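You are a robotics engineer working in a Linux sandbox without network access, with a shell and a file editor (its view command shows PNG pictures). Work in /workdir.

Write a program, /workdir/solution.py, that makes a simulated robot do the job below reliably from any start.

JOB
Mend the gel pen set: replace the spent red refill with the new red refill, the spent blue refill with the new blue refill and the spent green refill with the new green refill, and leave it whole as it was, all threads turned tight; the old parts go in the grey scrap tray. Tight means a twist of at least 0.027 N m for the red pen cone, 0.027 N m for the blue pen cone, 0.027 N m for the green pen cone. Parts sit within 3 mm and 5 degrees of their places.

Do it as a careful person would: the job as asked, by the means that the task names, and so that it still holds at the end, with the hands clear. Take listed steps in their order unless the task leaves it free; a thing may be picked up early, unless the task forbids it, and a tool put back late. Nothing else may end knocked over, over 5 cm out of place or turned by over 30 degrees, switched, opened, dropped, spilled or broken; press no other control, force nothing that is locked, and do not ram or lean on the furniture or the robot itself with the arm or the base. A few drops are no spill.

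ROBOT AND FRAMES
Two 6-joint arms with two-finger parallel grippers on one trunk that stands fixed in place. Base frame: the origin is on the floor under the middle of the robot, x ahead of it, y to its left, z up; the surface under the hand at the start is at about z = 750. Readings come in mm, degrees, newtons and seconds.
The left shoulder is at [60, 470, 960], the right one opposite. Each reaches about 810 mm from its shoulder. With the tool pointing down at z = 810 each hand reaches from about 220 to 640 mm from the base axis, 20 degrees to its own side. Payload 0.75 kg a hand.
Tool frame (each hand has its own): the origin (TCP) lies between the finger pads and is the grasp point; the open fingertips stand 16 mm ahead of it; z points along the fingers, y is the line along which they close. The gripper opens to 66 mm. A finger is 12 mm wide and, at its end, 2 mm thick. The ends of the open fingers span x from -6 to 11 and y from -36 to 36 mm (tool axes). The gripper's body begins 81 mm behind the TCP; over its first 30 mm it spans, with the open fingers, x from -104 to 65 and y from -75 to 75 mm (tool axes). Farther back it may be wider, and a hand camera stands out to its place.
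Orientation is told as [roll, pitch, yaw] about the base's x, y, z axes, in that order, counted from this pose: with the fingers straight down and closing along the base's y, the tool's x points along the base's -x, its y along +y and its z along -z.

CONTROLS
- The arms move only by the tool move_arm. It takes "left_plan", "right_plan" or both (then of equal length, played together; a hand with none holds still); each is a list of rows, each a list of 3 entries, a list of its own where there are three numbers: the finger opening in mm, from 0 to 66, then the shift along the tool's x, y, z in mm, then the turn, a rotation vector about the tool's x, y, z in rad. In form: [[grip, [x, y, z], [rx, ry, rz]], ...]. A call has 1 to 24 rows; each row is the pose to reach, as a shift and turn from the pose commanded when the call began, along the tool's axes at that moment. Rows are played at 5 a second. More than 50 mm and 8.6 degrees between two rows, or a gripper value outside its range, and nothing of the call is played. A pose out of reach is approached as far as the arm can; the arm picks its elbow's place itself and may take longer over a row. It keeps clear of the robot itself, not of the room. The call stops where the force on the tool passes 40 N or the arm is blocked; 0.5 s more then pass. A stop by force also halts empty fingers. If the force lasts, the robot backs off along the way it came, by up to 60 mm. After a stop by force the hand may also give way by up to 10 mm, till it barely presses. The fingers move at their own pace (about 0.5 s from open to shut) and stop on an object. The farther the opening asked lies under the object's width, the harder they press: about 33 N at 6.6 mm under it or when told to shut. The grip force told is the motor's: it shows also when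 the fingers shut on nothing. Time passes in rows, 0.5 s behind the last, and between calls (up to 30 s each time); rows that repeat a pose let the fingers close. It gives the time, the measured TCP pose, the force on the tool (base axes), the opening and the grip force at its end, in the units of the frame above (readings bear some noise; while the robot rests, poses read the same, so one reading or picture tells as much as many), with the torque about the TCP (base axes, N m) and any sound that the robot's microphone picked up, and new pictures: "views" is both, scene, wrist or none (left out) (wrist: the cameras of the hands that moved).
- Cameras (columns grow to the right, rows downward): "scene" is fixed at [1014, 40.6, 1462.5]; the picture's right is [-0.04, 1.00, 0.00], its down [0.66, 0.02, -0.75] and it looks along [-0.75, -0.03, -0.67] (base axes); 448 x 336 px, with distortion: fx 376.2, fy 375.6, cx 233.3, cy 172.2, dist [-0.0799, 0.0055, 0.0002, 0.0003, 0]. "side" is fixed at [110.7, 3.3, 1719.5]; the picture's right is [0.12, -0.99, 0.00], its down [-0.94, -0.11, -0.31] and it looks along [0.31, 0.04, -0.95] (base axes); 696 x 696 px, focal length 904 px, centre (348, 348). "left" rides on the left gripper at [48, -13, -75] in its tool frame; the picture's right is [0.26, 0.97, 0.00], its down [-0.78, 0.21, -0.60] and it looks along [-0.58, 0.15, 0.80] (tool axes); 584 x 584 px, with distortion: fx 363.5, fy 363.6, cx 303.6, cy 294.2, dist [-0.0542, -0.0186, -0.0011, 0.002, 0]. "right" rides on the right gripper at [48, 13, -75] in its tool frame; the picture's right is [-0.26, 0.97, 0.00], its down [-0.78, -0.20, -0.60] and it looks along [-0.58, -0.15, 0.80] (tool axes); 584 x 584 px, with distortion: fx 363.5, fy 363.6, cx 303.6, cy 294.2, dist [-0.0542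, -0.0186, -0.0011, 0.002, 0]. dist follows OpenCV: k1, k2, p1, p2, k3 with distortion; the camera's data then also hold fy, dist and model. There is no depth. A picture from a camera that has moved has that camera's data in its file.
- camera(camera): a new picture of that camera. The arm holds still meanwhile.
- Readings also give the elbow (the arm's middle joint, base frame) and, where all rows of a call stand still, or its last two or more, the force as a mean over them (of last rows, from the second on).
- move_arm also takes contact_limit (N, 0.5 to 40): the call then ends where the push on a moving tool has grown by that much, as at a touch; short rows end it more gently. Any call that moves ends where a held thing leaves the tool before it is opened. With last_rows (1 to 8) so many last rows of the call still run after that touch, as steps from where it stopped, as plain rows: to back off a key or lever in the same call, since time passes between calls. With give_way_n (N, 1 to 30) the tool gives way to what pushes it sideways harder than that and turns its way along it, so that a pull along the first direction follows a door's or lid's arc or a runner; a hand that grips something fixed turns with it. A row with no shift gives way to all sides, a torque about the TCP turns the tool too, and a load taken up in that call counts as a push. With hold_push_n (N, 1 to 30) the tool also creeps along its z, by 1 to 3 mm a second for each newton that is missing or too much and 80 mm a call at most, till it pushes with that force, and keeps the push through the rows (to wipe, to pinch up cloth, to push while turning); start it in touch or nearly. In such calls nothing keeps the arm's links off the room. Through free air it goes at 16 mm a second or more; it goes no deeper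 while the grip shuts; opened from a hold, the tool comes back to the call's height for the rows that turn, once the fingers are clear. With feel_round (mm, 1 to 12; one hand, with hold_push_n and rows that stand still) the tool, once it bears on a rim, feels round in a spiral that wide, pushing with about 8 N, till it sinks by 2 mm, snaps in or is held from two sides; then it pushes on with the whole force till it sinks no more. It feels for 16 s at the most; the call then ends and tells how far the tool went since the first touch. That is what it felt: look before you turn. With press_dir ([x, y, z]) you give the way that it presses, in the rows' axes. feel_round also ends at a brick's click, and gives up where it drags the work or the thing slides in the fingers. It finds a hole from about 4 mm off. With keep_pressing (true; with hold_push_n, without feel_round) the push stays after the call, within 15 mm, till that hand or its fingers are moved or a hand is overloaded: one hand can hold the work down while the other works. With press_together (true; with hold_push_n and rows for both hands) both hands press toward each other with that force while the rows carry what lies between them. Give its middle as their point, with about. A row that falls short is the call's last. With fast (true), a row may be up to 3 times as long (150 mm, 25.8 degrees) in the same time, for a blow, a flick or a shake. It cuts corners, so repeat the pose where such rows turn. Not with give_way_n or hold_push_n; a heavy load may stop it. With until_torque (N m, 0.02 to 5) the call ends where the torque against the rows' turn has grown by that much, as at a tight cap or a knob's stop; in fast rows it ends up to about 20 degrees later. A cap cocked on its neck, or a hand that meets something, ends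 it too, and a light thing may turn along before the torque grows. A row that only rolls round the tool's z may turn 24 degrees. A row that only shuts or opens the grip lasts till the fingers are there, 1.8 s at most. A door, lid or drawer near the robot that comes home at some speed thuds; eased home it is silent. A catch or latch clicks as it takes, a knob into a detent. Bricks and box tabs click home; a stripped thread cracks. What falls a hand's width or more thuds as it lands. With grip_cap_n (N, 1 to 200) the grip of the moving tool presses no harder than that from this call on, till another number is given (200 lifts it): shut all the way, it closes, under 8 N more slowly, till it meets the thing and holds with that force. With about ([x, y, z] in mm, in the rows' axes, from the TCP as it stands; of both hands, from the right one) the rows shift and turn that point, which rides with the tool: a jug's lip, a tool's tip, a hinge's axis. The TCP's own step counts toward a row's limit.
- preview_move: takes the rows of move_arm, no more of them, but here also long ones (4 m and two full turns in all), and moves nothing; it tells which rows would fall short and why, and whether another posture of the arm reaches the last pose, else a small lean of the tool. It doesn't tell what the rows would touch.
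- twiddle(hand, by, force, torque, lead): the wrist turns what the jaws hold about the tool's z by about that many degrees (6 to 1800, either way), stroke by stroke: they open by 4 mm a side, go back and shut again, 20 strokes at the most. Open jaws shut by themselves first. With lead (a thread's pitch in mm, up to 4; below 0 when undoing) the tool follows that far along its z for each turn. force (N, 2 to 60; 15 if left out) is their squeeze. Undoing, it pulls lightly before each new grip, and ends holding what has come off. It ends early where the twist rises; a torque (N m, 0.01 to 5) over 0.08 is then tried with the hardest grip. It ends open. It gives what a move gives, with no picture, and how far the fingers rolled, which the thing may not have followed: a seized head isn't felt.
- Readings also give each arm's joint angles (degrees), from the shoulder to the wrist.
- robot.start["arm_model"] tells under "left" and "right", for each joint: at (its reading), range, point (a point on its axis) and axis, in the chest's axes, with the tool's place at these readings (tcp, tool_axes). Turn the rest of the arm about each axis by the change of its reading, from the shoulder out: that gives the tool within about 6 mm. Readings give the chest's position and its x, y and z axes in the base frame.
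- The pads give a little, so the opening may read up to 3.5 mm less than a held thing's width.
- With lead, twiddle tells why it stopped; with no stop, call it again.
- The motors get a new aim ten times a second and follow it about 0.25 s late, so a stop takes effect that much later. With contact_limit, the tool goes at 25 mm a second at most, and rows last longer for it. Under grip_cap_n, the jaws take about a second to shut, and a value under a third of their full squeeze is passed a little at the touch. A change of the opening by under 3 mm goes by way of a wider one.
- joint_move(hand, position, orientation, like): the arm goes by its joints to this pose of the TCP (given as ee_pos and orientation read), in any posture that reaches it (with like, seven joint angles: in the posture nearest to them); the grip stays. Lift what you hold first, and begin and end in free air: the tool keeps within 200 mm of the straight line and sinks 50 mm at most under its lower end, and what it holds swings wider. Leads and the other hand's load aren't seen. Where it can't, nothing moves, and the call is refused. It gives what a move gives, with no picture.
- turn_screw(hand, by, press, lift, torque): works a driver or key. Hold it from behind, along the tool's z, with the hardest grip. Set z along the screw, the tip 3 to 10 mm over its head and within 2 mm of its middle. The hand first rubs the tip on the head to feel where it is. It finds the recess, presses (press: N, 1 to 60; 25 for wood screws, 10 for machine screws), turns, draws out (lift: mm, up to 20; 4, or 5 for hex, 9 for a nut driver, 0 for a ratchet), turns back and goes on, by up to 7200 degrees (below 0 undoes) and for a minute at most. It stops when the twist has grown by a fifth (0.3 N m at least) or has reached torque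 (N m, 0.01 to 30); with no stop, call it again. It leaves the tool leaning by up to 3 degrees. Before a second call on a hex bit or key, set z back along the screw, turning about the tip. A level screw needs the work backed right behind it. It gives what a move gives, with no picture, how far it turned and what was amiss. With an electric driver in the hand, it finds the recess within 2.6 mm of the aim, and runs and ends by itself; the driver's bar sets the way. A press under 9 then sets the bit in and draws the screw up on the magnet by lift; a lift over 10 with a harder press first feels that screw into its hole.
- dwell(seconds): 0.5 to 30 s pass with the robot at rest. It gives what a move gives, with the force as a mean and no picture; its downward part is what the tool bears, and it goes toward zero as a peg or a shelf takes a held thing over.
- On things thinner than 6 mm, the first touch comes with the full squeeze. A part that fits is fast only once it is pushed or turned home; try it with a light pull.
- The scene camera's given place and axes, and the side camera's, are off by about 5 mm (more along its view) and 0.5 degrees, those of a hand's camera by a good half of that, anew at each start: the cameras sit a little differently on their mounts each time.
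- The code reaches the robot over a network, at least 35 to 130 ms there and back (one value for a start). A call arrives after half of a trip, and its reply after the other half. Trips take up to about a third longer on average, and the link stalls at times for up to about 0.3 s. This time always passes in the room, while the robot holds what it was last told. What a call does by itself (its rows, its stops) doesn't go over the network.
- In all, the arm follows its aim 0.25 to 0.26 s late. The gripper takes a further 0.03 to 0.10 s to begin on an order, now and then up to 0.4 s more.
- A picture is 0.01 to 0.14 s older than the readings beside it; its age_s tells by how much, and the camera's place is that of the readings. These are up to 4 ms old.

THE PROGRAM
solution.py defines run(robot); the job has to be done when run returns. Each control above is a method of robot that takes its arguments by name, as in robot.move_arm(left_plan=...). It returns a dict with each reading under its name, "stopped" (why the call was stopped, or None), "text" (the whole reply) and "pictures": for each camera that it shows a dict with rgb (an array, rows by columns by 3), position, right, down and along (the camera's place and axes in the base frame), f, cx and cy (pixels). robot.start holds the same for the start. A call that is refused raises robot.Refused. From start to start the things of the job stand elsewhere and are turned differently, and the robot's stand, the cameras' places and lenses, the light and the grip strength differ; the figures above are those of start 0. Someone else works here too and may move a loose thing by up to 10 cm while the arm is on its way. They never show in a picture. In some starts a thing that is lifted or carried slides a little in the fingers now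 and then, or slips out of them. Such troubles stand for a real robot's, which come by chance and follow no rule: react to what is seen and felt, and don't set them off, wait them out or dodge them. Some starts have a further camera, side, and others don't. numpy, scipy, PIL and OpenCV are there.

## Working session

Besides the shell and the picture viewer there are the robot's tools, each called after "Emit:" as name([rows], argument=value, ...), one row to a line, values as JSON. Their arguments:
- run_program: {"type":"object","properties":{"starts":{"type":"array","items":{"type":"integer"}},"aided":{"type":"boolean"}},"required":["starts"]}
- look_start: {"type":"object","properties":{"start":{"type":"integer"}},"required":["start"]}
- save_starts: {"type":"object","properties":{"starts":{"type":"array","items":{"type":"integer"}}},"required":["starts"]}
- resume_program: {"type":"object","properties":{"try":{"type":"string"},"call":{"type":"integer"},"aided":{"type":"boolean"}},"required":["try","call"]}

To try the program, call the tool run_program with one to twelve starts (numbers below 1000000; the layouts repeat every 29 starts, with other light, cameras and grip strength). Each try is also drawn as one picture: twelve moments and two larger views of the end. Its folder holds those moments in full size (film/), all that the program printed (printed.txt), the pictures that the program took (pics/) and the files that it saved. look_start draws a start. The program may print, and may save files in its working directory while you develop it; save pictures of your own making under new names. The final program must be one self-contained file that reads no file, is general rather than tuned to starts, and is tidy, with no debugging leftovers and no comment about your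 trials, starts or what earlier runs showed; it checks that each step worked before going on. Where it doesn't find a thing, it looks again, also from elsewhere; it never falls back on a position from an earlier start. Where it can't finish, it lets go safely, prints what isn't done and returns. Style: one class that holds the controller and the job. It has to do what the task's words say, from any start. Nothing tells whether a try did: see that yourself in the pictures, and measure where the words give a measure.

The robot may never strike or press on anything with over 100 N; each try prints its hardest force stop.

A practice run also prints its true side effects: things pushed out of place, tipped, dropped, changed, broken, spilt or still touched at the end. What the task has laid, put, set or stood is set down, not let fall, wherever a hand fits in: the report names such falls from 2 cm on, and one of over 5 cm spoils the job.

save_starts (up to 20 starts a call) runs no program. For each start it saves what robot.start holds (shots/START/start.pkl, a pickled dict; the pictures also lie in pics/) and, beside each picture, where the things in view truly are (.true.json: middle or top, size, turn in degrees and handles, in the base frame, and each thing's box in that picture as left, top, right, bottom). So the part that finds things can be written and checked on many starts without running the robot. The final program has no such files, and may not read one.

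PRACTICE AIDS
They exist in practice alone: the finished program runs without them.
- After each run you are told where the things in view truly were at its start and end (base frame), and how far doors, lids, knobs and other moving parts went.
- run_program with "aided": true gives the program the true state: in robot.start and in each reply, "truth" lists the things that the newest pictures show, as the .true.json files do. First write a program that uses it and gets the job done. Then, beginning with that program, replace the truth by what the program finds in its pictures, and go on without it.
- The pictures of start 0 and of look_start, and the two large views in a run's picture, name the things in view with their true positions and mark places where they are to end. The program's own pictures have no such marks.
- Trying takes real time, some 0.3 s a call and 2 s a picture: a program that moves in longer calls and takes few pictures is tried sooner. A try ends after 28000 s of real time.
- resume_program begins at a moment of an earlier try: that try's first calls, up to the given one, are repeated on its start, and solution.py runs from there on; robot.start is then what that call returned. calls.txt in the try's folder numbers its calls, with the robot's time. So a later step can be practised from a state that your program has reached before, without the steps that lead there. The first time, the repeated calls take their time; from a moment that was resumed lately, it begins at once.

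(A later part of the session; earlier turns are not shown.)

```bash
cd /workdir && sed -n 470,900p pen.py
```

```text
        levels = np.maximum([blur(level, radius) - blur(level, 4 * radius) for level in levels], 0) + 0.002
        return np.mean(levels[:len(showing)] ** 0.25, 0) ** 2 - 0.3 * np.mean(levels[len(showing):] ** 0.5, 0)

    def seek_stand(self, view):
        """Score, place and turn of the likeliest row of three pens."""
        maps = {c: self.upright_score(view, tint(view["rgb"], c), "pen").clip(0) for c in COLOURS}
        return max(((*peak(np.cbrt(np.prod([shifted(maps[c], turn(EZ * yaw)[:2, 1] * HOLE[c]) for c in COLOURS], 0))), yaw)
                    for yaw in np.radians(np.arange(-180, 180, 2))), key=lambda found: found[0])

    def seek_part(self, view, name):
        """Scores for an upright part, with the other things of its colour left out."""
        colour, kind = name.split()
        image = tint(view["rgb"], colour)
        ring = self.hole(colour) + np.outer([-1, 1], EZ)
        for ends in [ring] + [[self.point(other, 0), self.point(other, LENGTH[other.split()[1]])]
                              for other in self.nodes if other.startswith(colour) and other != name]:
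            width = (32 if ends is ring else 20) * view["f"][0] / np.linalg.norm(ends - self.pose(view["camera"])[1], axis=1).min()
            cv2.line(image, *self.project(view, np.array(ends)).clip(-5000, 5000).astype(int).tolist(), 0, int(min(width, 200)) + 1)
        return self.upright_score(view, image, kind)

    def seek_tray(self, view):
        """Score, place and turn of the likeliest grey rectangle amid wood."""
        wood = self.overhead(view, warmth(cv2.GaussianBlur(view["rgb"], (0, 0), 0.7)), BOARD + 12, np.nan)
        wood, seen, found = blur(np.nan_to_num(wood), 3), np.isfinite(wood).astype(np.float32), []
        for yaw in np.radians(np.arange(-90, 90, 3)):
            axes, steps = turn(EZ * yaw)[:2, :2], []
            for k, half, other in ((0, 90, 45), (1, 45, 90)):
                for out in (axes[:, k], -axes[:, k]):
                    step = (shifted(wood, 6 * out) - shifted(wood, -6 * out)).clip(-0.15, 0.15) * shifted(seen, 12 * out) * seen
                    steps.append(np.mean([shifted(step, out * half + axes[:, 1 - k] * other * t) for t in (-0.75, -0.25, 0.25, 0.75)], 0))
            found.append((*peak(np.mean(steps, 0) + np.min(steps, 0)), yaw))
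        return max(found, key=lambda f: f[0])

    # arms
    def read(self, reply):
        self.reply = reply
        self.sounds += str(reply.get("heard") or "")
        for h in HANDS:
            if h + "_ee_pos" in reply:
                arm = self.arm[h]
                R = Rotation.from_euler("xyz", reply[h + "_orientation"], degrees=True).as_matrix() @ DOWN
                joints = np.radians(reply[h + "_joint angles"])[[0, 1, 3, 4, 5, 6]] * READING_SIGN[h]
                q = inverse(h, R, np.array(reply[h + "_ee_pos"], float), joints)
                self.loosen(h, DRIFT * np.sqrt(np.abs(q - arm["q"]).clip(max=1.0)))
                arm.update(q=q, width=reply[h + "_width"], force=np.array(reply[h + "_force"]), torque=1000 * np.array(reply[h + "_ft_torque"]))
        return reply

    def play(self, hand, aims, grip=None, **options):
        """Command joint angles, a row each, with one opening for all rows or one for each; tell whether a torque ended it."""
        arm = self.arm[hand]
        grips = np.broadcast_to(arm["grip"] if grip is None else grip, len(aims))
        for k in range(0, len(aims), 24):
            R0, p0, _ = forward(hand, arm["aim"])
            rows = []
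            for aim, opening in zip(aims[k:k + 24], grips[k:]):
                R, p, _ = forward(hand, aim)
                rows.append([float(opening), (R0.T @ (p - p0)).tolist(), turn_of(R0.T @ R).tolist()])
            stopped = self.read(self.robot.move_arm(**{hand + "_plan": rows}, **options))["stopped"]
            arm["aim"], arm["grip"] = arm["q"].copy() if stopped else aim, opening
            if stopped:
                require("until_torque" in options and "torque" in stopped, stopped)
                return True
        return False

    def slack(self, hand):
        """The lead of the command at which the joints neither rise nor creep down."""
        return 0.57 * self.arm[hand]["up"] + 0.43 * self.arm[hand]["down"]

    def learn(self, hand, error):
        """Correct the leads by how far the joints have stayed off their goals."""
        arm = self.arm[hand]
        if self.push(hand) < 2.0:
            offset = np.clip(arm["up"] - LAG_UP + error, -0.035, 0.035)
            arm["up"], arm["down"] = LAG_UP + offset, LAG_DOWN + offset

    def follow(self, hand, path, learn=True, **options):
        """Lead the joints along a path of true angles, commanding ahead of each by its friction."""
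        arm = self.arm[hand]
        aims, last, way = [], arm["q"], np.zeros(6)
        for q in np.array(path) - self.nodes[hand]["dq"]:
            going = np.abs(q - last) > np.radians(0.05)
            way, last = np.where(going, np.sign(q - last), way), np.where(going, q, last)
            aims.append(last + np.select([way > 0, way < 0], [arm["up"], arm["down"]], self.slack(hand)))
        self.play(hand, self.spaced(hand, aims), **options)
        if learn:
            if way[1] > 0:
                arm["drag"] = arm["drag"][-8:] + [self.bearing(hand)]
            self.learn(hand, 0.85 * (last - arm["q"]) * np.abs(way))

    def spaced(self, hand, aims):
        """The aims, with rows put in where one would step too far."""
        out, last = [], self.arm[hand]["aim"]
        for q in aims:
            (R0, p0, _), (R, p, _) = forward(hand, last), forward(hand, q)
            n = int(max(np.linalg.norm(p - p0) / 44, np.degrees(np.linalg.norm(turn_of(R0.T @ R))) / 7.6)) + 1
            out += list(np.linspace(last, q, n + 1)[1:])
            last = q
        return out

    def joints(self, hand):
        return self.arm[hand]["q"] + self.nodes[hand]["dq"]

    def line(self, hand, q, R, p, step=25.0):
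        """Joint angles that lead the tool from the posture q straight to a pose."""
        R0, p0, _ = forward(hand, q)
        spin, path = turn_of(R @ R0.T), [q]
        n = int(max(np.linalg.norm(p - p0) / step, np.degrees(np.linalg.norm(spin)) / 6)) + 1
        for k in np.arange(1, n + 1) / n:
            path.append(inverse(hand, turn(spin * k) @ R0, p0 + (p - p0) * k, path[-1]))
        return path[1:]

    def move(self, hand, R, *places, step=30.0, **options):
        path = [self.joints(hand)]
        for p in places:
            path += self.line(hand, path[-1], R, p, step)
        self.follow(hand, path[1:], **options)

    def swing(self, hand, R, p, **options):
        """Change the posture by turning the wrist joints evenly while the tool point goes straight."""
        q0, goal = self.joints(hand), posture(hand, R, p)
        p0, path = forward(hand, q0)[1], []
        n = int(max(np.linalg.norm(p - p0) / 35, np.degrees(np.abs(goal - q0).max()) / 6)) + 1
        for k in np.arange(1, n + 1) / n:
            q = q0 + (goal - q0) * k
            for _ in range(4):
                _, at, twists = forward(hand, q)
                J = (twists[:3] - skew(at) @ twists[3:])[:, :3]
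                q[:3] += J.T @ np.linalg.solve(J @ J.T + 400 * np.eye(3), p0 + (p - p0) * k - at)
            path.append(q)
        self.follow(hand, path + [q, q], **options)

    def sinking(self, hand, local):
        """The way that a point of the tool goes, for each millimetre down, when the shoulder alone lowers it; and the angle for that."""
        R, p, twists = forward(hand, self.joints(hand))
        way = twists[:3, 1] + np.cross(twists[3:, 1], p + R @ local)
        return way / -way[2], -1 / way[2]

    def steer(self, hand, local, goal, tolerance=(0.9, 0.9, 1.5), above=0.0, tries=8):
        """Bring a point that rides with the tool to goal, or so far above that it would sink to goal, with the joints that stick least.

        The tolerances lie along the pads, across them, and upward. Tells how many steps it took."""
        arm, tolerance = self.arm[hand], np.array(tolerance)
        way_down = self.sinking(hand, local)[0]
        goal = goal - above * way_down
        for attempt in range(tries):
            R, p, twists = forward(hand, self.joints(hand))
            at, across = p + R @ local, unit(R[:, 1] * [1, 1, 0])
            axes = np.array([np.cross(across, EZ), across, EZ])
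            axes[:2, 2] = axes[:2] @ way_down * (above > 0)
            miss = axes @ (goal - at)
            if (np.abs(miss) < tolerance).all():
                return attempt
            if np.hypot(*miss[:2]) > 4 or abs(miss[2]) > tolerance[2] + 0.5:
                self.move(hand, R, p + goal - at)
                continue
            J = axes @ (twists[:3] - skew(at) @ twists[3:]) / tolerance[:, None]
            ease = np.array([0.15, 0.0, 0.2, 1.0, 1.0, 20.0 if abs(miss[1]) < 1.5 and abs(local[0]) > 15 else 1.0]) ** 2
            wanted = miss / tolerance * (np.abs(miss) > 0.7 * tolerance)
            step = 0.9 * ease * (J.T @ np.linalg.solve((J * ease) @ J.T + np.diag([300, 300, 3000]), wanted))
            if abs(miss[2]) > tolerance[2]:
                step[1] -= 0.7 * miss[2] * self.sinking(hand, local)[1]
            way = np.sign(step) * (np.linalg.norm(J * step, axis=0) > 0.25)
            goal_q = arm["q"] + step * np.abs(way)
            self.play(hand, [goal_q + np.select([way > 0, way < 0], [arm["up"], arm["down"]], self.slack(hand))])
            self.learn(hand, 0.6 * (goal_q - arm["q"]))
        return tries

    def bearing(self, hand):
        """The upward force on the tool, as the shoulder joint feels it."""
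        arm = self.arm[hand]
        _, p, twists = forward(hand, arm["q"])
        way = twists[:3, 1] + np.cross(twists[3:, 1], p)
        return (arm["force"] @ way + arm["torque"] @ twists[3:, 1]) / way[2]

    def push(self, hand):
        """How much harder the tool bears down than it does when it sinks through free air."""
        return self.bearing(hand) - np.median(self.arm[hand]["drag"] or [5.0])

    def sink(self, hand, local, depth, force):
        """Lower a point of the tool by the shoulder alone, in small steps, until it has sunk by depth or pushes with a force."""
        arm, rate = self.arm[hand], self.sinking(hand, local)[1]
        first, aim = arm["q"][1], self.relax(hand)
        aim[1] = first + arm["up"][1]
        for _ in range(int(depth / 2 + force) + 4):
            aim = aim + 2.0 * rate * np.eye(6)[1]
            self.play(hand, [aim])
            if arm["q"][1] - first > depth * rate or self.push(hand) > force:
                break

    def relax(self, hand):
        """The command that keeps a free arm where it is."""
        return self.arm[hand]["q"] + self.slack(hand)

    def set_down(self, hand, R, p, force=2.5, most=24.0, until=None):
        """Lower the tool to p and on in small steps until it pushes with a force or a sound is heard; tell whether it did."""
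        self.move(hand, R, p + 3 * EZ, step=8)
        for depth in np.arange(0.0, most, 2.0):
            if self.push(hand) > force or (until and until in self.sounds):
                return True
            self.move(hand, R, p - depth * EZ, step=6, learn=False)
        return False

    # looking
    def sights(self, hands, names):
        """Pictures from hand cameras, each with the things to fit in it. From below, caps and cones are too dark to fit."""
        if self.standing:
            self.assume(self.standing, 0 * EZ, EZ, BOARD, 0.3)
        names = list(dict.fromkeys(names))
        for name in names:
            if self.nodes[name]["parent"] in HANDS:
                self.may_have_slid(name, 0.3, 0.6)
        return [(self.view(h), [name for name in names if h == "left" or not name.endswith(("cap", "cone"))] + [h] * (self.arm[h]["width"] > 60))
                for h in hands]

    def sees(self, sights, name, least):
        """Fit the sights, provided that they show a thing about where it is thought to be."""
        before = self.snapshot()
        if self.fit(sights)[name] >= least:
            return True
        self.restore(before)
        return False

    def expect(self, hands, name, others=(), least=8):
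        """Insist that a thing is seen about where it is thought to be; a second look allows for more error in the arms."""
        for _ in range(2):
            if self.sees(self.sights(hands, [name, *others]), name, least):
                return
            for hand in hands:
                self.loosen(hand, 1.5 * DRIFT)
        raise RuntimeError(f"the {name} is not where it was")

    def check_held(self, hand, name, hands, others=(), least=4):
        """Insist that a part is still held, and find how it has slid or pivoted between the pads.

        A large slip has to explain the pictures clearly better; most of all for a cap whose clip merges with its pen."""
        require(self.holds(hand, name), f"the {name} has left the fingers")
        whole = [name] + self.top(name)
        sights = self.sights(hands, whole + list(others))
        self.may_have_slid(name, 1.0, 1.0)
        self.loosen(name, self.spread(0, [0, 0, 8 * name.endswith("cap")]))
        before, best, doubt = self.snapshot(), None, 0.35 if name.endswith("cap") and others else 0.1
        for slide, pivot in [(0, 0)] + [(mm, 0) for mm in (-14, -7, 7, 14)] + [(0, degrees) for degrees in (-14, -7, 7, 14)]:
            self.restore(before)
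            node, spin = self.nodes[name], turn(EY * np.radians(pivot))
            node["R"], node["p"] = spin @ node["R"], PADS + spin @ (node["p"] - PADS + node["R"][:, 2] * slide)
            if slide or pivot:
                self.may_have_slid(name, 1.5, 2.0)
            agree = sum(count for part, count in self.fit(sights).items() if part in whole)
            agree -= (5 + doubt * agree) * bool(slide or pivot)
            if best is None or agree > best[0]:
                best = agree, self.snapshot()
        self.restore(best[1] if best[0] >= least else before)
        require(best[0] >= least, f"the {name} is not seen in the fingers")

    def parent(self, name):
        return self.nodes[name]["parent"]

    def parts(self, parent):
        return [name for name, node in self.nodes.items() if node["parent"] == parent and name.startswith(COLOURS)]

    def top(self, barrel):
        """The cap on a barrel, as a list that is empty when there is none."""
        return [name for name in self.parts(barrel) if name.endswith("cap")]

    def landmarks(self):
        return ["stand"] + [name for barrel in self.parts("stand") for name in [barrel] + self.top(barrel)]

    def hole(self, colour):
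        R, p = self.pose("stand")
        return p + R[:, 1] * HOLE[colour]

    def set_home(self, name, sigma):
        """From now on a part sits where it belongs."""
        colour, kind = name.split()
        if kind == "barrel":
            self.add(name, "stand", np.eye(3), np.array([0, HOLE[colour], -37.0]), sigma)
        else:
            self.add(name, colour + " barrel", np.eye(3), SEAT[kind] * EZ, sigma)

    def overlook(self, hand, place, aside=50, back=120, tilt=0, height=1040):
        """A picture of the bench round a place from high up."""
        p = np.array([np.clip(place[0] - back, 260, 400), np.clip(place[1] * SIDE[hand] + aside, -60, 360) * SIDE[hand], height])
        self.go(hand, tool_axes(-SIDE[hand] * 10, np.clip((place[0] - p[0]) / 6 + tilt, 0, 20)), p)
        return self.view(hand)

    def lookouts(self, hand, near, *first):
        """Pictures of the bench round a place, each from elsewhere; then of all the bench that the hand can overlook."""
        for shift in (*first, (50, 120, 0), (-10, 150, -12), (130, 190, -25), (50, 60, 5)):
            yield self.overlook(hand, near, *shift)
        for y in (-100, 40, 180, 320):
            yield self.overlook(hand, (400, SIDE[hand] * y), tilt=-15)

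    def find_stand(self, hand, near, moved):
        for view in self.lookouts(hand, near):
            before = self.snapshot()
            score, place, yaw = self.seek_stand(view)
            if score < 0.2:
                continue
            R, p = turn(EZ * yaw), np.r_[place, STAND]
            if moved:
                self.add("stand", None, R, p, self.spread([30, 30, 0.2], [0, 0, 5]))
            points = np.array([[0, y, 55.0] for y in HOLE.values()])
            self.sighted(view, "stand", points, p + points @ R.T)
            if sum(self.fit([(view, self.landmarks())]).values()) > 60:
                if self.arm[hand]["width"] > 60:
                    self.fit([(view, [hand])])
                return
            self.restore(before)
        raise RuntimeError("the pen stand is not found")

    def find_part(self, name, near):
        """Find a refill in its block, or a cap or cone that stands on the board; tell whether it was found."""
        for view in self.lookouts("left", near):
            scores, before = self.seek_part(view, name), self.snapshot()
            for _ in range(3):
                score, place = peak(scores)
                if score < 0.12:
                    break
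                self.add(name, None, np.eye(3), np.r_[place, BOARD], self.spread([2.5, 2.5, 0.2], [0.5, 0.5, 10]))
                if self.sees([(view, [name])], name, 22 if name.endswith("refill") else 12):
                    return True
                scores[np.linalg.norm(GRID - place, axis=2) < 25] = 0
            if name in before[0]:
                self.nodes[name].update(before[0][name])
        return False

    def find_tray(self, near):
        """Find the tray, at first from so high that all of it shows beside shut fingers; return the view that shows it."""
        for view in self.lookouts("right", near, (60, 120, -9.5, 1120), (100, 70, -8, 1120), (60, 160, -10, 1120)):
            score, place, yaw = self.seek_tray(view)
            R, p = turn(EZ * yaw), np.r_[place, BOARD + 4]
            floor = warmth(self.tray_floor(view, R, p))
            if score > 0.2 and len(floor) > 0.9 * len(FLOOR) and np.percentile(floor, 85) < np.median(floor) + 0.08:
                self.add("tray", None, R, p, self.spread(0, 0))
                self.grey = np.median(floor)
                return view
        raise RuntimeError("the scrap tray is not found")

    def tray_floor(self, view, R, p):
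        """The colours that a view shows where the floor of a tray with this pose would be."""
        points = p + FLOOR @ R.T
        (Rc, eye), u = self.pose(view["camera"]), self.project(view, points)
        shown = ((points - eye) @ Rc[:, 2] > 20) & (u > 2).all(1) & (u < np.array(view["rgb"].shape[1::-1]) - 3).all(1) & ~self.hidden(eye, points)
        return sample(cv2.GaussianBlur(view["rgb"], (0, 0), 1), u[None])[0][shown]

    def survey(self):
        views = {camera: self.view(camera, self.robot.start) for camera in self.robot.start["pictures"]}
        tray = max(map(self.seek_tray, views.values()), key=lambda found: found[0])[1]
        score, place, yaw = self.seek_stand(views["scene"])
        known = score > 0.2
        self.add("stand", None, turn(EZ * yaw), np.r_[place if known else GRID.mean((0, 1)), STAND], self.spread([10, 10, 0.2], [0, 0, 2]))
        for c in COLOURS:
            self.set_home(c + " barrel", self.spread([0.2, 0.2, 0.1], [0.3, 0.3, 0]))
            for kind in ("cap", "cone", "spent"):
                self.set_home(f"{c} {kind}", self.spread(0.1, 0))
        self.find_stand("left", self.point("stand", 0) + 60 * EY, not known)
        beside = self.point("stand", 0) + [-80, 170, 0]
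        for c in COLOURS:
            require(self.find_part(c + " refill", beside), f"the new {c} refill is not found")
        self.rest("left")
        self.find_stand("right", self.point("stand", 0), False)
        self.find_tray(tray)
        self.work = self.clear_spot(WORK, 35)

    def clear_spot(self, wish, room):
        """The place on the board nearest to a wish that has room round it."""
        free = GRID[..., 0] > 260
        for name in ["stand", "tray"] + self.parts(None):
            R, p = self.pose(name)
            half = {"stand": (32, 115), "tray": (90, 45)}.get(name, (22, 22) if name.endswith("refill") else (6, 6))
            free &= np.linalg.norm((np.abs((GRID - p[:2]) @ R[:2, :2]) - half).clip(0), axis=2) > room
        return np.r_[peak(np.where(free, -np.linalg.norm(GRID - wish, axis=2), -np.inf))[1], BOARD]

    # handling
    def safe_height(self, hand):
        """The height of the tool at which it, and what it holds, passes over everything on the bench."""
        return max([TRAVEL] + [CLEAR + self.pose(hand)[1][2] - self.point(name, 0)[2] for name in self.parts(hand)])

    def rise(self, hand):
        """Lift a hand to a safe height; an empty one draws back along its fingers as it goes."""
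        R, p = self.pose(hand)
        lift, back = self.safe_height(hand) - p[2], -R[:, 2] * [1, 1, 0] * (not self.parts(hand))
        if lift > 10:
            self.move(hand, R, p + 25 * back + 4 * EZ, p + 55 * back + min(lift, 20) * EZ, p + 70 * back + lift * EZ)

    def go(self, hand, R, p, grip=None):
        """Take a hand over the things on the bench to a pose, unless it is there."""
        R0, p0 = self.pose(hand)
        if np.linalg.norm(p - p0) > 8 or np.linalg.norm(turn_of(R0.T @ R)) > 0.1 or grip not in (None, self.arm[hand]["grip"]):
            self.rise(hand)
            self.swing(hand, R, p, grip=grip)

    def rest(self, hand):
        self.go(hand, UPRIGHT if hand == "left" else tool_axes(40, 20), np.array([300.0, SIDE[hand] * 260.0, max(1010, self.safe_height(hand))]))

    def fingers(self, hand, opening, **options):
        """Take the load off the arm, then move the fingers."""
        self.play(hand, [self.relax(hand)] * 3, [self.arm[hand]["grip"]] * 2 + [opening], **options)

    def holds(self, hand, name):
        low, high = WIDTH[name.split()[1]]
        return low < self.arm[hand]["width"] < high

    def close_on(self, hand, local, name, height, force=200, tolerance=(0.9, 0.9, 1.4)):
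        """Shut the fingers on an upright part at a height along it. Their width tells when they are too low or too high."""
        opening = self.arm[hand]["grip"]
        for _ in range(3):
            self.steer(hand, local, self.point(name, height), tolerance)
            self.fingers(hand, 0, grip_cap_n=force)
            if self.holds(hand, name):
                return
            width = self.arm[hand]["width"]
            self.fingers(hand, opening)
            if width < 0.45:
                break
            self.nodes[name]["p"] = self.nodes[name]["p"] + 2.5 * np.sign(width - np.mean(WIDTH[name.split()[1]])) * EZ
        raise RuntimeError(f"the fingers miss the {name}")

    def hold(self, hand, name, height):
        """From now on a part, gripped at a height along it, rides with a hand."""
        R, p = self.relative(name, hand)
        at = (p + R[:, 2] * height) * [1, 0, 1]
        R = turn(np.cross(R[:, 2], unit(R[:, 2] * [1, 0, 1]))) @ R
        self.add(name, hand, R, at - R[:, 2] * height, self.spread(0.3, [0.4, 0.4, 10 * name.endswith("cap")]))
        self.may_have_slid(name, 1.0, 1.0)

    def carrying(self, hand, name, R, foot, axis=EZ):
        """The tool pose near the axes R that puts a held part's foot at a place and its axis along a direction."""
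        Rp, pp = self.relative(name, hand)
        for _ in range(2):
            R = turn(np.cross((R @ Rp)[:, 2], axis)) @ R
```

```bash
cd /workdir && sed -n 900,1370p pen.py
```

```text
            R = turn(np.cross((R @ Rp)[:, 2], axis)) @ R
        return R, foot - R @ pp

    def mouth(self, name):
        """The middle of the opening that a part's foot has to enter or go over."""
        colour, kind = name.split()
        return self.hole(colour) if kind == "barrel" else self.point(colour + " barrel", LENGTH["barrel"])

    def seat(self, hand, name, axes, hands, others, tolerance, depth, force=2.5):
        """Lead the foot of a held part into or over its opening by depth, trying again where it lands on the rim."""
        def aim(height):
            return self.carrying(hand, name, axes, self.mouth(name) + height * EZ, self.pose(others[0])[0][:, 2])

        def sunk():
            return self.mouth(name)[2] - self.point(name, 0)[2]

        for attempt in range(12):
            R, p = aim(5)
            self.move(hand, R, p + 5 * EZ, p, step=5)
            aside = turn(EZ * 2.4 * attempt) @ EX * tolerance * min(attempt // 3, 2)
            for ease in (1.0, 1.4):
                self.expect(hands, name, others, 6)
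                foot = self.relative(name, hand)[1]
                if not self.steer(hand, foot, self.mouth(name) + aside, (tolerance * ease, tolerance * ease, 2.0), above=4.5):
                    break
            deep = depth > 8
            self.sink(hand, foot, (5 if deep else depth + 2) - sunk(), force)
            if deep and sunk() > 1.5:
                self.move(hand, *aim(-depth), step=4, learn=False)
            self.check_held(hand, name, hands, others)
            if sunk() > depth / 2:
                return
            if deep and self.push(hand) > force:
                self.may_have_slid(name, 1.0, 0.3)
                self.assume(name, 0 * EZ, EZ, self.mouth(name)[2], 0.8, others[0])
        raise RuntimeError(f"the {name} does not go into place")

    # the barrel and the spent refill, in the right hand
    def level(self, colour):
        """Axes of the right tool for gripping a pen in the stand from the side."""
        return tool_axes(azimuth_of(self.hole(colour) - SHOULDER["right"]) - 23, 82)

    def watch(self, colour):
        self.go("left", tool_axes(-60, 25), self.hole(colour) + [-45, 105, 150], 66)

    def come_beside(self, colour):
        """Bring the open right fingers round a barrel in the stand, unless they are there."""
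        barrel, R = colour + " barrel", self.level(colour)
        if np.linalg.norm(self.pose("right")[1] + R @ PADS - self.point(barrel, 82)) < 15:
            return
        back = unit(R[:, 2] * [-1, -1, 0])
        self.rest("left")
        self.go("right", R, self.point(barrel, 82) + back * 70 + 110 * EZ, 26)
        self.move("right", R, self.point(barrel, 92) + back * 70, self.point(barrel, 92) + back * 45)
        self.loosen("stand", self.spread([1.5, 1.5, 0], [0, 0, 0.5]))
        self.expect(["right"], barrel, self.landmarks())
        self.move("right", R, self.point(barrel, 82) - R @ PADS, step=15)

    def grip_barrel(self, colour):
        barrel = colour + " barrel"
        self.come_beside(colour)
        self.expect(["right"], barrel, self.landmarks())
        self.close_on("right", PADS, barrel, 82, tolerance=(1.2, 0.9, 1.5))
        self.hold("right", barrel, 82)

    def lift_barrel(self, barrel):
        """Lift the held barrel over the stand's top, and draw it back from between the pens."""
        (R, p), foot = self.pose("right"), self.point(barrel, 0)
        self.standing, p = None, p + max(STAND + 16 - foot[2], 0) * EZ
        self.move("right", R, p, step=12)
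        require(self.holds("right", barrel), f"the {barrel} has left the fingers")
        back = foot[0] + 75 - self.hole(barrel.split()[0])[0]
        if back > 5:
            self.move("right", R, p - back * EX)

    def to_work(self, colour):
        """Stand the held barrel upright on the board, which then takes the pushes of the left hand."""
        barrel = colour + " barrel"
        self.rise("left")
        if np.linalg.norm((self.point(barrel, 0) - self.work)[:2]) > 20:
            self.rest("left")
            self.lift_barrel(barrel)
            R, p = self.carrying("right", barrel, HOLDING, self.work)
            self.move("right", R, p + 55 * EZ, p + 14 * EZ)
        for _ in range(3):
            self.standing = None
            if self.set_down("right", *self.carrying("right", barrel, HOLDING, self.work)):
                self.may_have_slid(barrel, max(0.3, abs(self.point(barrel, 0)[2] - BOARD) - 2), 0.3)
                self.standing = barrel
            self.travel(self.work, None if self.parts("left") else 22)
            self.check_held("right", barrel, HANDS, least=6)
            if self.standing and self.pose(barrel)[0][2, 2] > np.cos(np.radians(3)):
                break
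        require(self.standing, f"the {barrel} does not reach the board")

    def put_back(self, colour):
        barrel = colour + " barrel"
        self.rest("left")
        self.lift_barrel(barrel)
        R, p = self.carrying("right", barrel, self.level(colour), self.hole(colour) + 20 * EZ)
        self.move("right", R, p - 75 * EX, p)
        self.watch(colour)
        self.loosen("stand", self.spread([1.5, 1.5, 0], [0, 0, 0.5]))
        self.check_held("right", barrel, HANDS, self.landmarks(), 8)
        self.expect(["left"], "stand", [barrel] + self.landmarks(), 20)
        self.seat("right", barrel, self.level(colour), ["left"], self.landmarks(), 0.8, 12)
        self.set_down("right", *self.carrying("right", barrel, self.level(colour), self.hole(colour) - 37 * EZ))
        self.check_held("right", barrel, ["left"], self.landmarks())
        require(self.point(barrel, 0)[2] < STAND - 31, f"the {barrel} sticks in its hole")
        self.fingers("right", 20)
        self.set_home(barrel, self.spread([0.7, 0.7, 0.1], [1.0, 1.0, 0]))
        self.expect(HANDS, barrel, self.landmarks())

    def draw_spent(self, colour):
        barrel, spent, R = colour + " barrel", colour + " spent", self.level(colour)
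        self.come_beside(colour)
        self.watch(colour)
        self.move("right", R, self.point(spent, 120) - R @ PINCH, step=15)
        self.expect(HANDS, barrel, self.landmarks() + [spent])
        self.close_on("right", PINCH, spent, 120, tolerance=(1.5, 1.0, 1.0))
        self.hold("right", spent, 120)
        R, p = self.pose("right")
        for height, step in ((20, 5), (135, 12)):
            self.move("right", R, p + height * EZ, step=step)
            require(self.holds("right", spent), f"the {spent} has left the fingers")
        self.set_home(barrel, self.spread([0.7, 0.7, 0.1], [1.0, 1.0, 0]))
        self.expect(["left"], barrel, self.landmarks())
        self.move("right", R, p + 155 * EZ, p + 155 * EZ - 70 * EX)

    def scrap(self, colour):
        spent = colour + " spent"
        self.rest("left")
        self.find_tray(self.point("tray", 0))
        Rt, pt = self.pose("tray")
        along = Rt[:, 0] * np.sign(Rt[:, 0] @ (pt - SHOULDER["right"]))
        foot = pt - 64 * along + Rt[:, 1] * HOLE[colour] * 0.18 + 11 * EZ
        R, p = self.carrying("right", spent, tool_axes(azimuth_of(along)), foot, along)
        self.swing("right", R, p + 180 * EZ)
        for height, step in ((45, 30), (0, 10)):
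            self.move("right", R, p + height * EZ, step=step)
            wood = warmth(self.tray_floor(self.view("right"), Rt, pt)) > self.grey + 0.1
            require(wood.sum() <= 0.2 * len(wood), "the scrap tray is not where it was")
        require(self.holds("right", spent), f"the {spent} has left the fingers")
        self.fingers("right", 14)
        self.attach(spent, None, self.spread(0, 0))
        view = self.find_tray(pt)
        tints = tint(self.tray_floor(view, *self.pose("tray")), colour)
        require(tints.max() > np.median(tints) + 0.08 and np.linalg.norm(self.point("tray", 0) - pt) < 25, f"the {spent} is not seen in the tray")
        self.attach(spent, "tray", self.spread(0, 0))

    # cap, cone and new refill, in the left hand
    def travel(self, place, grip=None, axes=UPRIGHT):
        """Bring the left hand high over a place."""
        self.go("left", axes, np.r_[place[:2], self.safe_height("left")], grip)

    def come_over(self, name, height, others, roll=0):
        """Bring the open left fingertips from above round an upright part, to a height along it."""
        self.travel(self.point(name, 0), 22)
        self.move("left", UPRIGHT, self.point(name, height + 50) - UPRIGHT @ TIPS)
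        self.loosen(name, self.spread([1.5, 1.5, 0], 0) * (not others))
        self.expect(["left"], name, others)
        R = UPRIGHT @ turn(np.radians(roll) * EZ)
        if roll:
            self.roll(roll, 22)
            self.expect(["left"], name, others)
        self.move("left", R, self.point(name, height + 16) - R @ TIPS, self.point(name, height + 2) - R @ TIPS, step=12)
        self.expect(HANDS if others else ["left"], name, others)

    def pull_off(self, name, height, lift):
        """Lift the gripped cap or cone off its barrel."""
        barrel, (R, p) = self.parent(name), self.pose("left")
        self.hold("left", name, height)
        self.standing = None
        self.move("left", R, p + lift * EZ, step=6, learn=False)
        self.check_held("left", name, HANDS, [barrel])
        if self.relative(name, barrel)[1][2] < 130:
            self.move("left", R, p, step=6, learn=False)
            self.fingers("left", 22)
            raise RuntimeError(f"the {name} does not come off")

    def park(self, colour):
        """Stand what the left hand holds on the board."""
        name = self.parts("left")[0]
        spot = self.spots[name] if name in self.spots else self.clear_spot(PARKING[name.split()[1]], 32)
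        self.travel(spot)
        self.move("left", *self.carrying("left", name, UPRIGHT, spot + (60 if name in self.spots else 18) * EZ))
        self.check_held("left", name, ["left"])
        R, p = self.carrying("left", name, UPRIGHT, spot)
        require(self.set_down("left", R, p), f"the {name} does not reach the board")
        axes, foot = self.pose(name)
        self.fingers("left", 22)
        self.add(name, None, turn(EZ * np.radians(azimuth_of(axes[:, 0]))), np.r_[foot[:2], BOARD], self.spread([1.5, 1.5, 0.3], [0, 0, 10]))
        self.move("left", R, p + 40 * EZ)
        self.expect(["left"], name)

    def pick(self, name, height, force):
        """Take a part that stands on the board, unless it is held already."""
        if self.parent(name) is None:
            self.come_over(name, height, [])
            self.close_on("left", TIPS, name, height, force)
            self.hold("left", name, height)
            R, p = self.pose("left")
            self.move("left", R, p + 20 * EZ, step=8)
            self.check_held("left", name, ["left"])

    def bring_over(self, name, barrel, height, axes):
        self.travel(self.point(barrel, 0), axes=axes)
        self.move("left", *self.carrying("left", name, axes, self.point(barrel, height + 6), self.pose(barrel)[0][:, 2]), step=8)
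        self.check_held("left", name, HANDS, [barrel])
        self.steer("left", self.relative(name, "left")[1], self.point(barrel, height), (1.0, 1.0, 2.5))

    def roll(self, degrees, grip, rise=0.0, **options):
        """Move the left fingers, then roll the wrist about the line through the fingertips' grip point."""
        arm = self.arm["left"]
        path = [self.relax("left")] * 2 if grip != arm["grip"] else [arm["aim"]]
        R0, p0, _ = forward("left", path[0])
        n = int(np.ceil(abs(degrees) / 23))
        for k in np.arange(1, n + 1) / n:
            R = R0 @ turn(np.radians(degrees) * k * EZ)
            path.append(inverse("left", R, p0 + (R0 - R) @ TIPS + rise * k * EZ, path[-1]))
        if grip == arm["grip"]:
            return self.play("left", path[1:], **options)
        return self.play("left", path, [arm["grip"]] + [grip] * (n + 1), **options)

    def wind(self, colour, degrees):
        """Keep track of the cone's height as it is turned on or off."""
        cone = colour + " cone"
        self.wound[colour] = max(self.wound[colour] + degrees, 0)
        self.set_home(cone, self.spread([0.1, 0.1, 0.6], 0))
        self.nodes[cone]["p"] = (SEAT["cone"] + max(THREAD - self.wound[colour], 0) * LEAD) * EZ
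        require(self.holds("left", cone), f"the {cone} has left the fingers")

    def twist(self):
        """The torque that the left wrist bears about its tool, in N m."""
        arm, torques = self.arm["left"], []
        for _ in range(5):
            self.read(self.robot.dwell(seconds=0.5))
            torques.append(-arm["torque"] @ forward("left", arm["q"])[0][:, 2] / 1000)
        return np.mean(torques)

    def uncap(self, colour):
        cap = colour + " cap"
        self.come_over(cap, 22, [colour + " barrel"])
        self.close_on("left", TIPS, cap, 22)
        self.pull_off(cap, 22, 42)

    def uncone(self, colour):
        barrel, cone = colour + " barrel", colour + " cone"
        self.come_over(cone, 6, [barrel], 300)
        for stroke in range(3):
            if stroke:
                self.roll(300, 23)
                self.expect(["left"], cone, [barrel])
            self.close_on("left", TIPS, cone, 6, TWIST_GRIP)
            self.roll(-300, 0, 300 * LEAD)
            self.wind(colour, -300)
        self.expect(HANDS, cone, [barrel])
        self.fingers("left", 0)
        self.pull_off(cone, 6, 28)

    def fetch_refill(self, colour):
        refill = colour + " refill"
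        block = [name for name in self.parts(None) if name.endswith("refill") and name not in self.lost]
        R = tool_axes(azimuth_of(self.point(refill, 0) - SHOULDER["left"]), 13)
        self.go("left", R, self.point(refill, 185) - R @ PINCH, 18)
        self.loosen(refill, self.spread([1.5, 1.5, 0], 0))
        self.expect(["left"], refill, block, 15)
        self.move("left", R, self.point(refill, 135) - R @ PINCH)
        self.expect(["left"], refill, block, 15)
        self.move("left", R, self.point(refill, 109.5) - R @ PINCH, step=10)
        self.expect(["left"], refill, least=15)
        self.spots[refill] = self.point(refill, 0)
        self.close_on("left", PINCH, refill, 109)
        self.hold("left", refill, 109)
        R, p = self.pose("left")
        self.move("left", R, p + 45 * EZ, step=10)
        self.move("left", R, p + 155 * EZ)
        self.check_held("left", refill, ["left"])

    def insert(self, colour):
        refill, barrel = colour + " refill", colour + " barrel"
        axes = tool_axes(azimuth_of(self.work - SHOULDER["left"]), 13)
        self.swing("left", *self.carrying("left", refill, axes, self.point(barrel, 148)))
        self.check_held("left", refill, HANDS, [barrel])
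        self.seat("left", refill, axes, HANDS, [barrel], 0.5, 12)
        for above in (62, 32, 8):
            R, p = self.carrying("left", refill, axes, self.mouth(refill), self.pose(barrel)[0][:, 2])
            Rp, pp = self.relative(refill, "left")
            p = p + self.pose(barrel)[0][:, 2] * (above - (PINCH - pp) @ Rp[:, 2])
            self.move("left", R, p, step=8, learn=False)
            if above > 8:
                self.check_held("left", refill, HANDS, [barrel])
        self.fingers("left", 16)
        self.set_home(refill, self.spread([0.3, 0.3, 0.5], 0))
        self.move("left", R, p + 45 * EZ, step=12)
        self.expect(HANDS, refill, [barrel], 4)

    def cone_on(self, colour):
        barrel, cone = colour + " barrel", colour + " cone"
        self.pick(cone, 5.5, TWIST_GRIP)
        self.bring_over(cone, barrel, 140, UPRIGHT)
        self.seat("left", cone, UPRIGHT, HANDS, [barrel], 0.7, 5, 4.0)
        self.wind(colour, -self.wound[colour])

    def tighten(self, colour):
        """Turn the cone on until the wrist feels it stop, then on till the pads slip, and measure the twist."""
        barrel, cone, arm = colour + " barrel", colour + " cone", self.arm["left"]
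        if not self.holds("left", cone):
            self.come_over(cone, 5.5, [barrel])
        signs = 0
        for stroke in range(6):
            if not self.holds("left", cone):
                self.close_on("left", TIPS, cone, 5.5, TWIST_GRIP + 2 * max(stroke - 2, 0))
            start, twist = arm["q"][5], 0.0
            if self.wound[colour] < 450:
                self.roll(300, 0, -300 * LEAD)
            else:
                signs += self.roll(200, 0, -120 * LEAD, until_torque=0.02)
                for _ in range(2):
                    self.roll(45, 0)
                    twist = self.twist()
                    signs += twist > TIGHT + FRICTION
                    if twist > TIGHT + FRICTION and signs > 1:
                        break
            turned = np.degrees(arm["q"][5] - start)
            self.wind(colour, turned)
            self.roll(-turned, 23)
            self.expect(HANDS, cone, [barrel])
            if twist > TIGHT + FRICTION and signs > 1:
                break
        self.standing = None
        if twist > TIGHT + FRICTION and signs > 1 and self.wound[colour] > THREAD:
            print(f"The {cone} is tight: the wrist felt {twist:.3f} N m after {self.wound[colour]:.0f} degrees.")
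            self.fast.add(cone)
        else:
            self.uncone(colour)
            raise RuntimeError(f"the {cone} did not screw home")

    def clip_axes(self, colour):
        """Axes of the left tool that turn the held cap's clip to where it was on the barrel."""
        clip = self.pose(colour + " barrel")[0].T @ UPRIGHT @ self.relative(colour + " cap", "left")[0][:, 0]
        return turn(EZ * np.radians(np.clip(-azimuth_of(clip), -40, 25))) @ UPRIGHT

    def cap_on(self, colour):
        barrel, cap = colour + " barrel", colour + " cap"
        self.pick(cap, 22, 200)
        axes = self.clip_axes(colour)
        self.bring_over(cap, barrel, 136, axes)
        if np.linalg.norm(turn_of(axes.T @ self.clip_axes(colour))) > 0.07:
            axes = self.clip_axes(colour)
            self.bring_over(cap, barrel, 136, axes)
        self.sounds = ""
        self.seat("left", cap, axes, HANDS, [barrel], 0.7, 4, 9.0)
        R, p = self.carrying("left", cap, axes, self.point(barrel, SEAT["cap"]), self.pose(barrel)[0][:, 2])
        if "snap" not in self.sounds:
            self.set_down("left", R, p, 20.0, until="snap")
        require("snap" in self.sounds, f"the {cap} does not snap on")
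        self.fingers("left", 22)
        self.set_home(cap, self.spread([0.1, 0.1, 0.3], 0))
        self.fast.add(cap)
        self.move("left", R, p + 55 * EZ)
        self.expect(["left"], cap, [barrel])

    # the job
    def recover(self, colour):
        """Get empty hands clear, and find again whatever has moved or has left the fingers."""
        for hand in HANDS:
            for name in self.parts(hand):
                if not self.holds(hand, name):
                    offset = self.point(name, 0) - self.mouth(name)
                    if np.hypot(*offset[:2]) < 8 and offset[2] < (20 if name.endswith(("cap", "cone")) else 3):
                        self.set_home(name, self.spread([0.3, 0.3, 1.5], 0))
                    else:
                        self.attach(name, None, self.spread(0, 0))
                        self.lost.add(name)
            if not self.parts(hand):
                self.fingers(hand, max(self.arm[hand]["grip"], 22))
            if colour + " barrel" not in self.parts(hand):
                self.rest(hand)
        self.standing = None
        for name in self.parts("left"):
            self.check_held("left", name, ["left"])
        view = self.overlook("left", self.point("stand", 0))
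        self.loosen("stand", self.spread([2, 2, 0], [0, 0, 1]))
        if not self.sees([(view, self.landmarks())], "stand", 35):
            self.find_stand("left", self.point("stand", 0), True)
        for name in self.parts(None):
            if name.startswith(colour) and name.split()[1] in PROFILE:
                near = self.point(name, 0)
                self.loosen(name, self.spread([2, 2, 0], 0))
                if self.sees([(self.overlook("left", near), [name])], name, 14) or self.find_part(name, near):
                    self.lost.discard(name)
        self.shaken = False

    def next_step(self, colour, giving_up):
        """The step that a pen needs next, told from where its parts are; None when there is none."""
        barrel = colour + " barrel"
        fitted, left, right = ({name.split()[1] for name in self.parts(parent)} for parent in (barrel, "left", "right"))
        if self.shaken:
            return self.recover
        if "spent" in right:
            return self.scrap
        if giving_up or any(name.startswith(colour) and not name.endswith("spent") for name in self.lost):
            step, needs = None, None
        elif "spent" in fitted:
            step, needs = self.uncap if "cap" in fitted else self.uncone if "cone" in fitted else self.draw_spent, None
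        elif "refill" not in fitted:
            step, needs = self.insert if "refill" in left else self.fetch_refill, "refill"
        elif colour + " cone" not in self.fast:
            step, needs = self.tighten if "cone" in fitted else self.cone_on, "cone"
        elif colour + " cap" not in self.fast:
            step, needs = self.uncap if "cap" in fitted else self.cap_on, "cap"
        else:
            step, needs = None, None
        if left - {needs}:
            return self.park
        if step in (None, self.draw_spent):
            return self.put_back if right else step
        return step if self.standing else self.to_work if right else self.grip_barrel

    def mend(self, colour):
        """Work through the steps of one pen. After too many troubles, only put down what the hands hold."""
        troubles = 0
        while step := self.next_step(colour, troubles > 8):
            try:
                step(colour)
            except (RuntimeError, self.robot.Refused) as trouble:
                print(f"Trouble with the {colour} pen: {str(trouble).replace('spent', 'spent refill')}.")
                troubles, self.shaken = troubles + 1, True
                require(troubles < 13, f"the {colour} pen cannot be put down")

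    def let_go(self):
        """Lower what the hands still hold onto whatever lies beneath, and open them."""
        for hand in HANDS:
            try:
                for name in self.parts(hand):
                    R, p = self.pose(hand)
                    self.set_down(hand, R, p - 3 * EZ, most=self.point(name, 0)[2] - BOARD + 10)
                    self.attach(name, None, self.spread(0, 0))
                self.fingers(hand, max(self.arm[hand]["grip"], 22))
                self.rest(hand)
            except (RuntimeError, self.robot.Refused) as trouble:
                print(f"The {hand} hand does not get clear: {trouble}.")

    def undone(self, colour):
        barrel = colour + " barrel"
        if colour + " refill" not in self.nodes:
            return ["nothing is done"]
        checks = {"the spent refill is not in the tray": self.parent(colour + " spent") == "tray",
                  "the new refill is not in the pen": self.parent(colour + " refill") == barrel,
                  "the cone is not tight": colour + " cone" in self.fast, "the cap is not snapped on": colour + " cap" in self.fast,
                  "the pen is not in the stand": self.parent(barrel) == "stand"}
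        return [fault for fault, done in checks.items() if not done]

    def run(self):
        try:
            self.survey()
            for colour in COLOURS:
                self.mend(colour)
        except Exception as trouble:
            print(f"Stopping: {trouble}.")
        self.let_go()
        for colour in COLOURS:
            print(f"The {colour} pen: {'; '.join(self.undone(colour)) or 'mended'}.")


def run(robot):
    PenMender(robot).run()
```

```bash
cd /workdir && cat dbg.py full.py ed.py lagstat.py why.sh step.sh; cat solution.py | head -30
```

```text
import numpy as np, cv2, pickle, time, sys, traceback, builtins
from PIL import Image
import pen
from pen import *
np.set_printoptions(precision=2,suppress=True,linewidth=220)
LOG=open('log.txt','w',buffering=1) if '/runs/' in __import__('os').getcwd() else sys.stdout
def log(*a): builtins.print(*a,file=LOG)
def both(*a):
    log('PRINT',*a); builtins.print(*a)
    if sys.exc_info()[0] not in (None,RuntimeError): log(traceback.format_exc())
pen.print=both
def node_of(k):
    w=k.split()
    return w[1]+' spent' if w[0]=='spent' else w[1]+' refill' if w[0]=='new' else 'tray' if 'tray' in k else 'stand' if k=='pen stand' else k.replace(' pen','')
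SAVE=LOG is not sys.stdout
def overlay(s,view):
    im=cv2.resize(np.clip(view['rgb']*1.4,0,255).astype(np.uint8),None,fx=2,fy=2,interpolation=cv2.INTER_CUBIC)
    for v,name,(rows,off,found,nrm,u),dil in s.seen:
        if v is view:
            for uu,o,f,n in zip(u,off,found,nrm):
                cv2.circle(im,tuple(np.int32(uu*2+1)),1,(255,255,0) if f and abs(o-dil)<1 else (0,255,255),-1)
                if f and abs(o-dil)>=1: cv2.circle(im,tuple(np.int32((uu+o*n)*2+1)),1,(255,0,255),-1)
    return Image.fromarray(im)
def summary(s):
    return ' '.join(f"{v['camera'][0].upper()}:{name[0]+name.split()[-1][:4] if ' ' in name else name[:4]} {int((m[2]&(abs(m[1]-dil)<1)).sum())}/{len(m[1])}" for v,name,m,dil in s.seen if len(m[1])>3)
class Counter:
    def __init__(s,r): s.r=r; s.n=0; s.start=r.start; s.Refused=r.Refused
    def __getattr__(s,k):
        def f(**a):
            out=getattr(s.r,k)(**a); s.n+=1; return out
        return f
SKIP=('robot','seen','reply','last','multi')
class Dbg:
    nfit=0; nmark=0; last=None; multi=None; colour=''
    def mark(s,label):
        log('MARK',label,'call',s.robot.n)
        d={k:v for k,v in s.__dict__.items() if k not in SKIP}; d['reply']={k:v for k,v in s.reply.items() if k!='pictures'}
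        pickle.dump((d,s.robot.n),open(f'state_{label}.pkl','wb'))
    @classmethod
    def resume(c,robot,run,label):
        s=c.__new__(c); d,n=pickle.load(open(f'/workdir/runs/{run}/state_{label}.pkl','rb')); s.__dict__.update(d); s.robot=Counter(robot); s.robot.n=n; return s
    def dump(s,sights):
        s.nfit+=1
        if SAVE: pickle.dump(({k:v for k,v in s.__dict__.items() if k not in SKIP},[({**v,'rgb':v['rgb'].astype(np.uint8)},n) for v,n in sights],s.reply.get('truth')),open(f'fit{s.nfit:03d}.pkl','wb'))
    def fit(s,sights):
        again=sights is s.last; s.last=sights
        if not again: s.dump(sights)
        a=super().fit(sights)
        if s.multi is not None: s.multi.append(a)
        if not again:
            log(f'  fit{s.nfit:03d}',summary(s)); s.tr(*a)
        return a
    def check_held(s,hand,name,*a,**k):
        s.multi=[]; old=dict(s.nodes[name])
        try: return super().check_held(hand,name,*a,**k)
        finally:
            c=[sum(v for k,v in m.items() if k in [name]+s.top(name)) for m in s.multi]; s.multi=None; n=s.nodes[name]
            if c:
                slide=(n['p']-PADS)@n['R'][:,2]-(old['p']-PADS)@old['R'][:,2]; piv=np.degrees(turn_of(n['R']@old['R'].T)[1])
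                other=max(c[1:])*0.9-5>c[0]
                log('  held',name,c,'slide %.1f pivot %.1f'%(slide,piv),'OTHERGUESS' if other else '')
                if other: s.tr(name)
    def seek_tray(s,view):
        r=super().seek_tray(view); log('  seektray %.2f'%r[0],r[1],'%.0f'%np.degrees(r[2])); return r
    def tray_floor(s,view,R,p):
        s.dump([(view,[])]); c=super().tray_floor(view,R,p); w=warmth(c); log(f'  tray{s.nfit:03d}',len(w),*((np.percentile(w,[10,50,85,100]),np.array([tint(c,k).max()-np.median(tint(c,k)) for k in COLOURS])) if len(w) else ())); return c
    def seat(s,hand,name,*a,**k):
        super().seat(hand,name,*a,**k); log('  seated',name,(s.point(name,0)-s.mouth(name)).round(1))
    def twist(s):
        t=super().twist(); log('  twist %.3f'%t); return t
    def tr(s,*names):
        for t in s.reply.get('truth') or []:
            n=node_of(t['name'])
            if n in names and n.startswith(s.colour) and s.colour and n in s.nodes:
                R,p=s.pose(n)
                log('     TRUE',n,t.get('centre',t.get('top')),'y',t['yaw'],'t',t.get('tilt'),f"est mid {(p+R[:,2]*LENGTH[n.split()[1]]/2).round(1)} tilt {np.degrees(R[:2,2]).round(1)}"+(' yaw %.0f'%(azimuth_of(R[:,0])-90) if n.endswith('cap') else ''))
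    def show(s,h,tag=''):
        a=s.arm[h];r=s.reply;R,p=s.pose(h)
        log(f"{s.robot.n:3d} {tag:7s}{h[0]} t{r['t']:6.1f} p",p.round(1),'lag',np.degrees(a['aim']-a['q']).round(1),'F',a['force'],'T',r[h+'_ft_torque'],'B %.1f'%s.bearing(h),'w',a['width'],r.get(h+'_grip_force'),(r['stopped'] or '')[:70],r.get('heard') or '')
    def play(s,h,*a,**k):
        f=sys._getframe(1)
        while f.f_code.co_name in('follow',): f=f.f_back
        try: return super().play(h,*a,**k)
        finally: s.show(h,f.f_code.co_name)
    def steer(s,h,local,goal,*a,**k):
        r=super().steer(h,local,goal,*a,**k); R,p=s.pose(h); log('    miss',(goal-p-R@local).round(1),'steps',r); return r

STEPS='survey grip_barrel to_work uncap uncone park put_back draw_spent scrap fetch_refill insert cone_on tighten cap_on recover let_go'.split()
def marked(cls):
    for n in STEPS:
        def f(s,*a,n=n,**k):
            if a: s.colour=a[0]
            log('==',n,*a)
            try: return getattr(super(cls,s),n)(*a,**k)
            finally: s.nmark+=1; s.mark(f'{s.nmark:02d}_{n}')
        setattr(cls,n,f)
    return cls
@marked
class X(Dbg,PenMender): pass
import sys; sys.path.insert(0,'/workdir')
from dbg import *
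def run(robot):
    X(Counter(robot)).run()
class Ed:
    def __init__(s,f='pen.py'): s.f=f; s.s=open(f).read()
    def __call__(s,a,b,n=1):
        assert s.s.count(a)==n,(a,s.s.count(a)); s.s=s.s.replace(a,b); open(s.f,'w').write(s.s)
import re,glob,sys,numpy as np
np.set_printoptions(precision=2,suppress=True,linewidth=200)
for d in sorted(glob.glob(f'runs/{sys.argv[1]}_*')):
    rows=[];step=''
    for l in open(d+'/log.txt'):
        if l.startswith('=='): step=l.split()[1]
        m=re.match(r'\s*(\d+) (\w+?) *([lr]) t.*lag \[([^]]*)\] F \[([^]]*)\].* B (\S+)',l)
        if m: rows.append((int(m[1]),m[2],m[3],step,np.array(m[4].split(),float),np.linalg.norm(np.array(m[5].split(),float)),float(m[6])))
    big=sorted([r for r in rows if r[5]<14],key=lambda r:-np.abs(r[4][:3]).max())[:2]
    hard=sorted(rows,key=lambda r:-r[5])[:1]
    print(d[-3:],*['%d %s %s %s %s F%.0f B%.0f |'%(r[0],r[1],r[2],r[3],r[4][:5],r[5],r[6]) for r in big+hard])
for d in /workdir/runs/$1_*; do echo "$(basename $d): $(grep -c '^==' $d/log.txt) steps, t$(grep -o ' t *[0-9.]* p' $d/log.txt | tail -1| tr -d ' tp') | $(grep -h '^PRINT\|Error' $d/log.txt | sed 's/PRINT //;s/ is tight: the wrist felt//;s/N m after //;s/ degrees//;s/The //;s/Trouble with the/!!/;s/ pen: mended/+/' | tr '\n' ' ' | cut -c1-900)"; done
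# step.sh rundir step nth width sed
awk -v s="$2" -v k="$3" '/^== /{on=0; if($2==s){n++; if(n==k) on=1}} on' runs/$1/log.txt > /tmp/x/log.txt
/workdir/lg.sh /tmp/x ${4:-170} "s/lag \[[^]]*\] //;s/ T \[[^]]*\]//;s/ F \[[^]]*\]//;$5"
import sys; sys.path.insert(0,'/workdir')
from dbg import *
def run(robot):
    s=X.resume(robot,'037_start178','23_recover')
    b='red barrel'
    R,p=s.carrying('right',b,HOLDING,s.work)
    print('tilt',np.degrees(np.arccos(-R[2,2])),p, 'joints', np.degrees(s.arm['right']['q']))
    s.move('right',R,p+3*EZ,step=8)
    for d in (0,2,4,6):
        s.move('right',R,p-d*EZ,step=6,learn=False)
        print(d,[k for k in s.reply if not k.startswith(('left','right'))])
        print([l for l in s.reply['text'].split('\n') if not l.startswith(('left','right','chest','t:'))][:6])
    print(s.reply['text'][:1500])
    s.play('right',[s.relax('right')]*2)
    print(s.reply['text'][:300])
    R,p=s.pose('right')
    s.move('right',R,p+30*EZ)
    R0,p0,_=forward('right',s.arm['right']['aim'])
    for x,y in ((330,70),(345,70),(330,50),(360,70)):
      for az in (40,45,50,55):
        out=[]
        for tilt in (80,82,84,86,88,90,94):
            R=tool_axes(az,tilt); p=np.array([x,y,838.])-R@PADS
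            r=s.robot.preview_move(right_plan=[[0.0,(R0.T@(p-p0)).tolist(),turn_of(R0.T@R).tolist()]])
            out.append('short' if 'short' in r['text'] and 'no row' not in r['text'].lower() else 'ok')
            last=r['text']
            if (x,y,az)==(330,70,45) and tilt in (80,94): print(last[:400])
        print(x,y,az,out)
```

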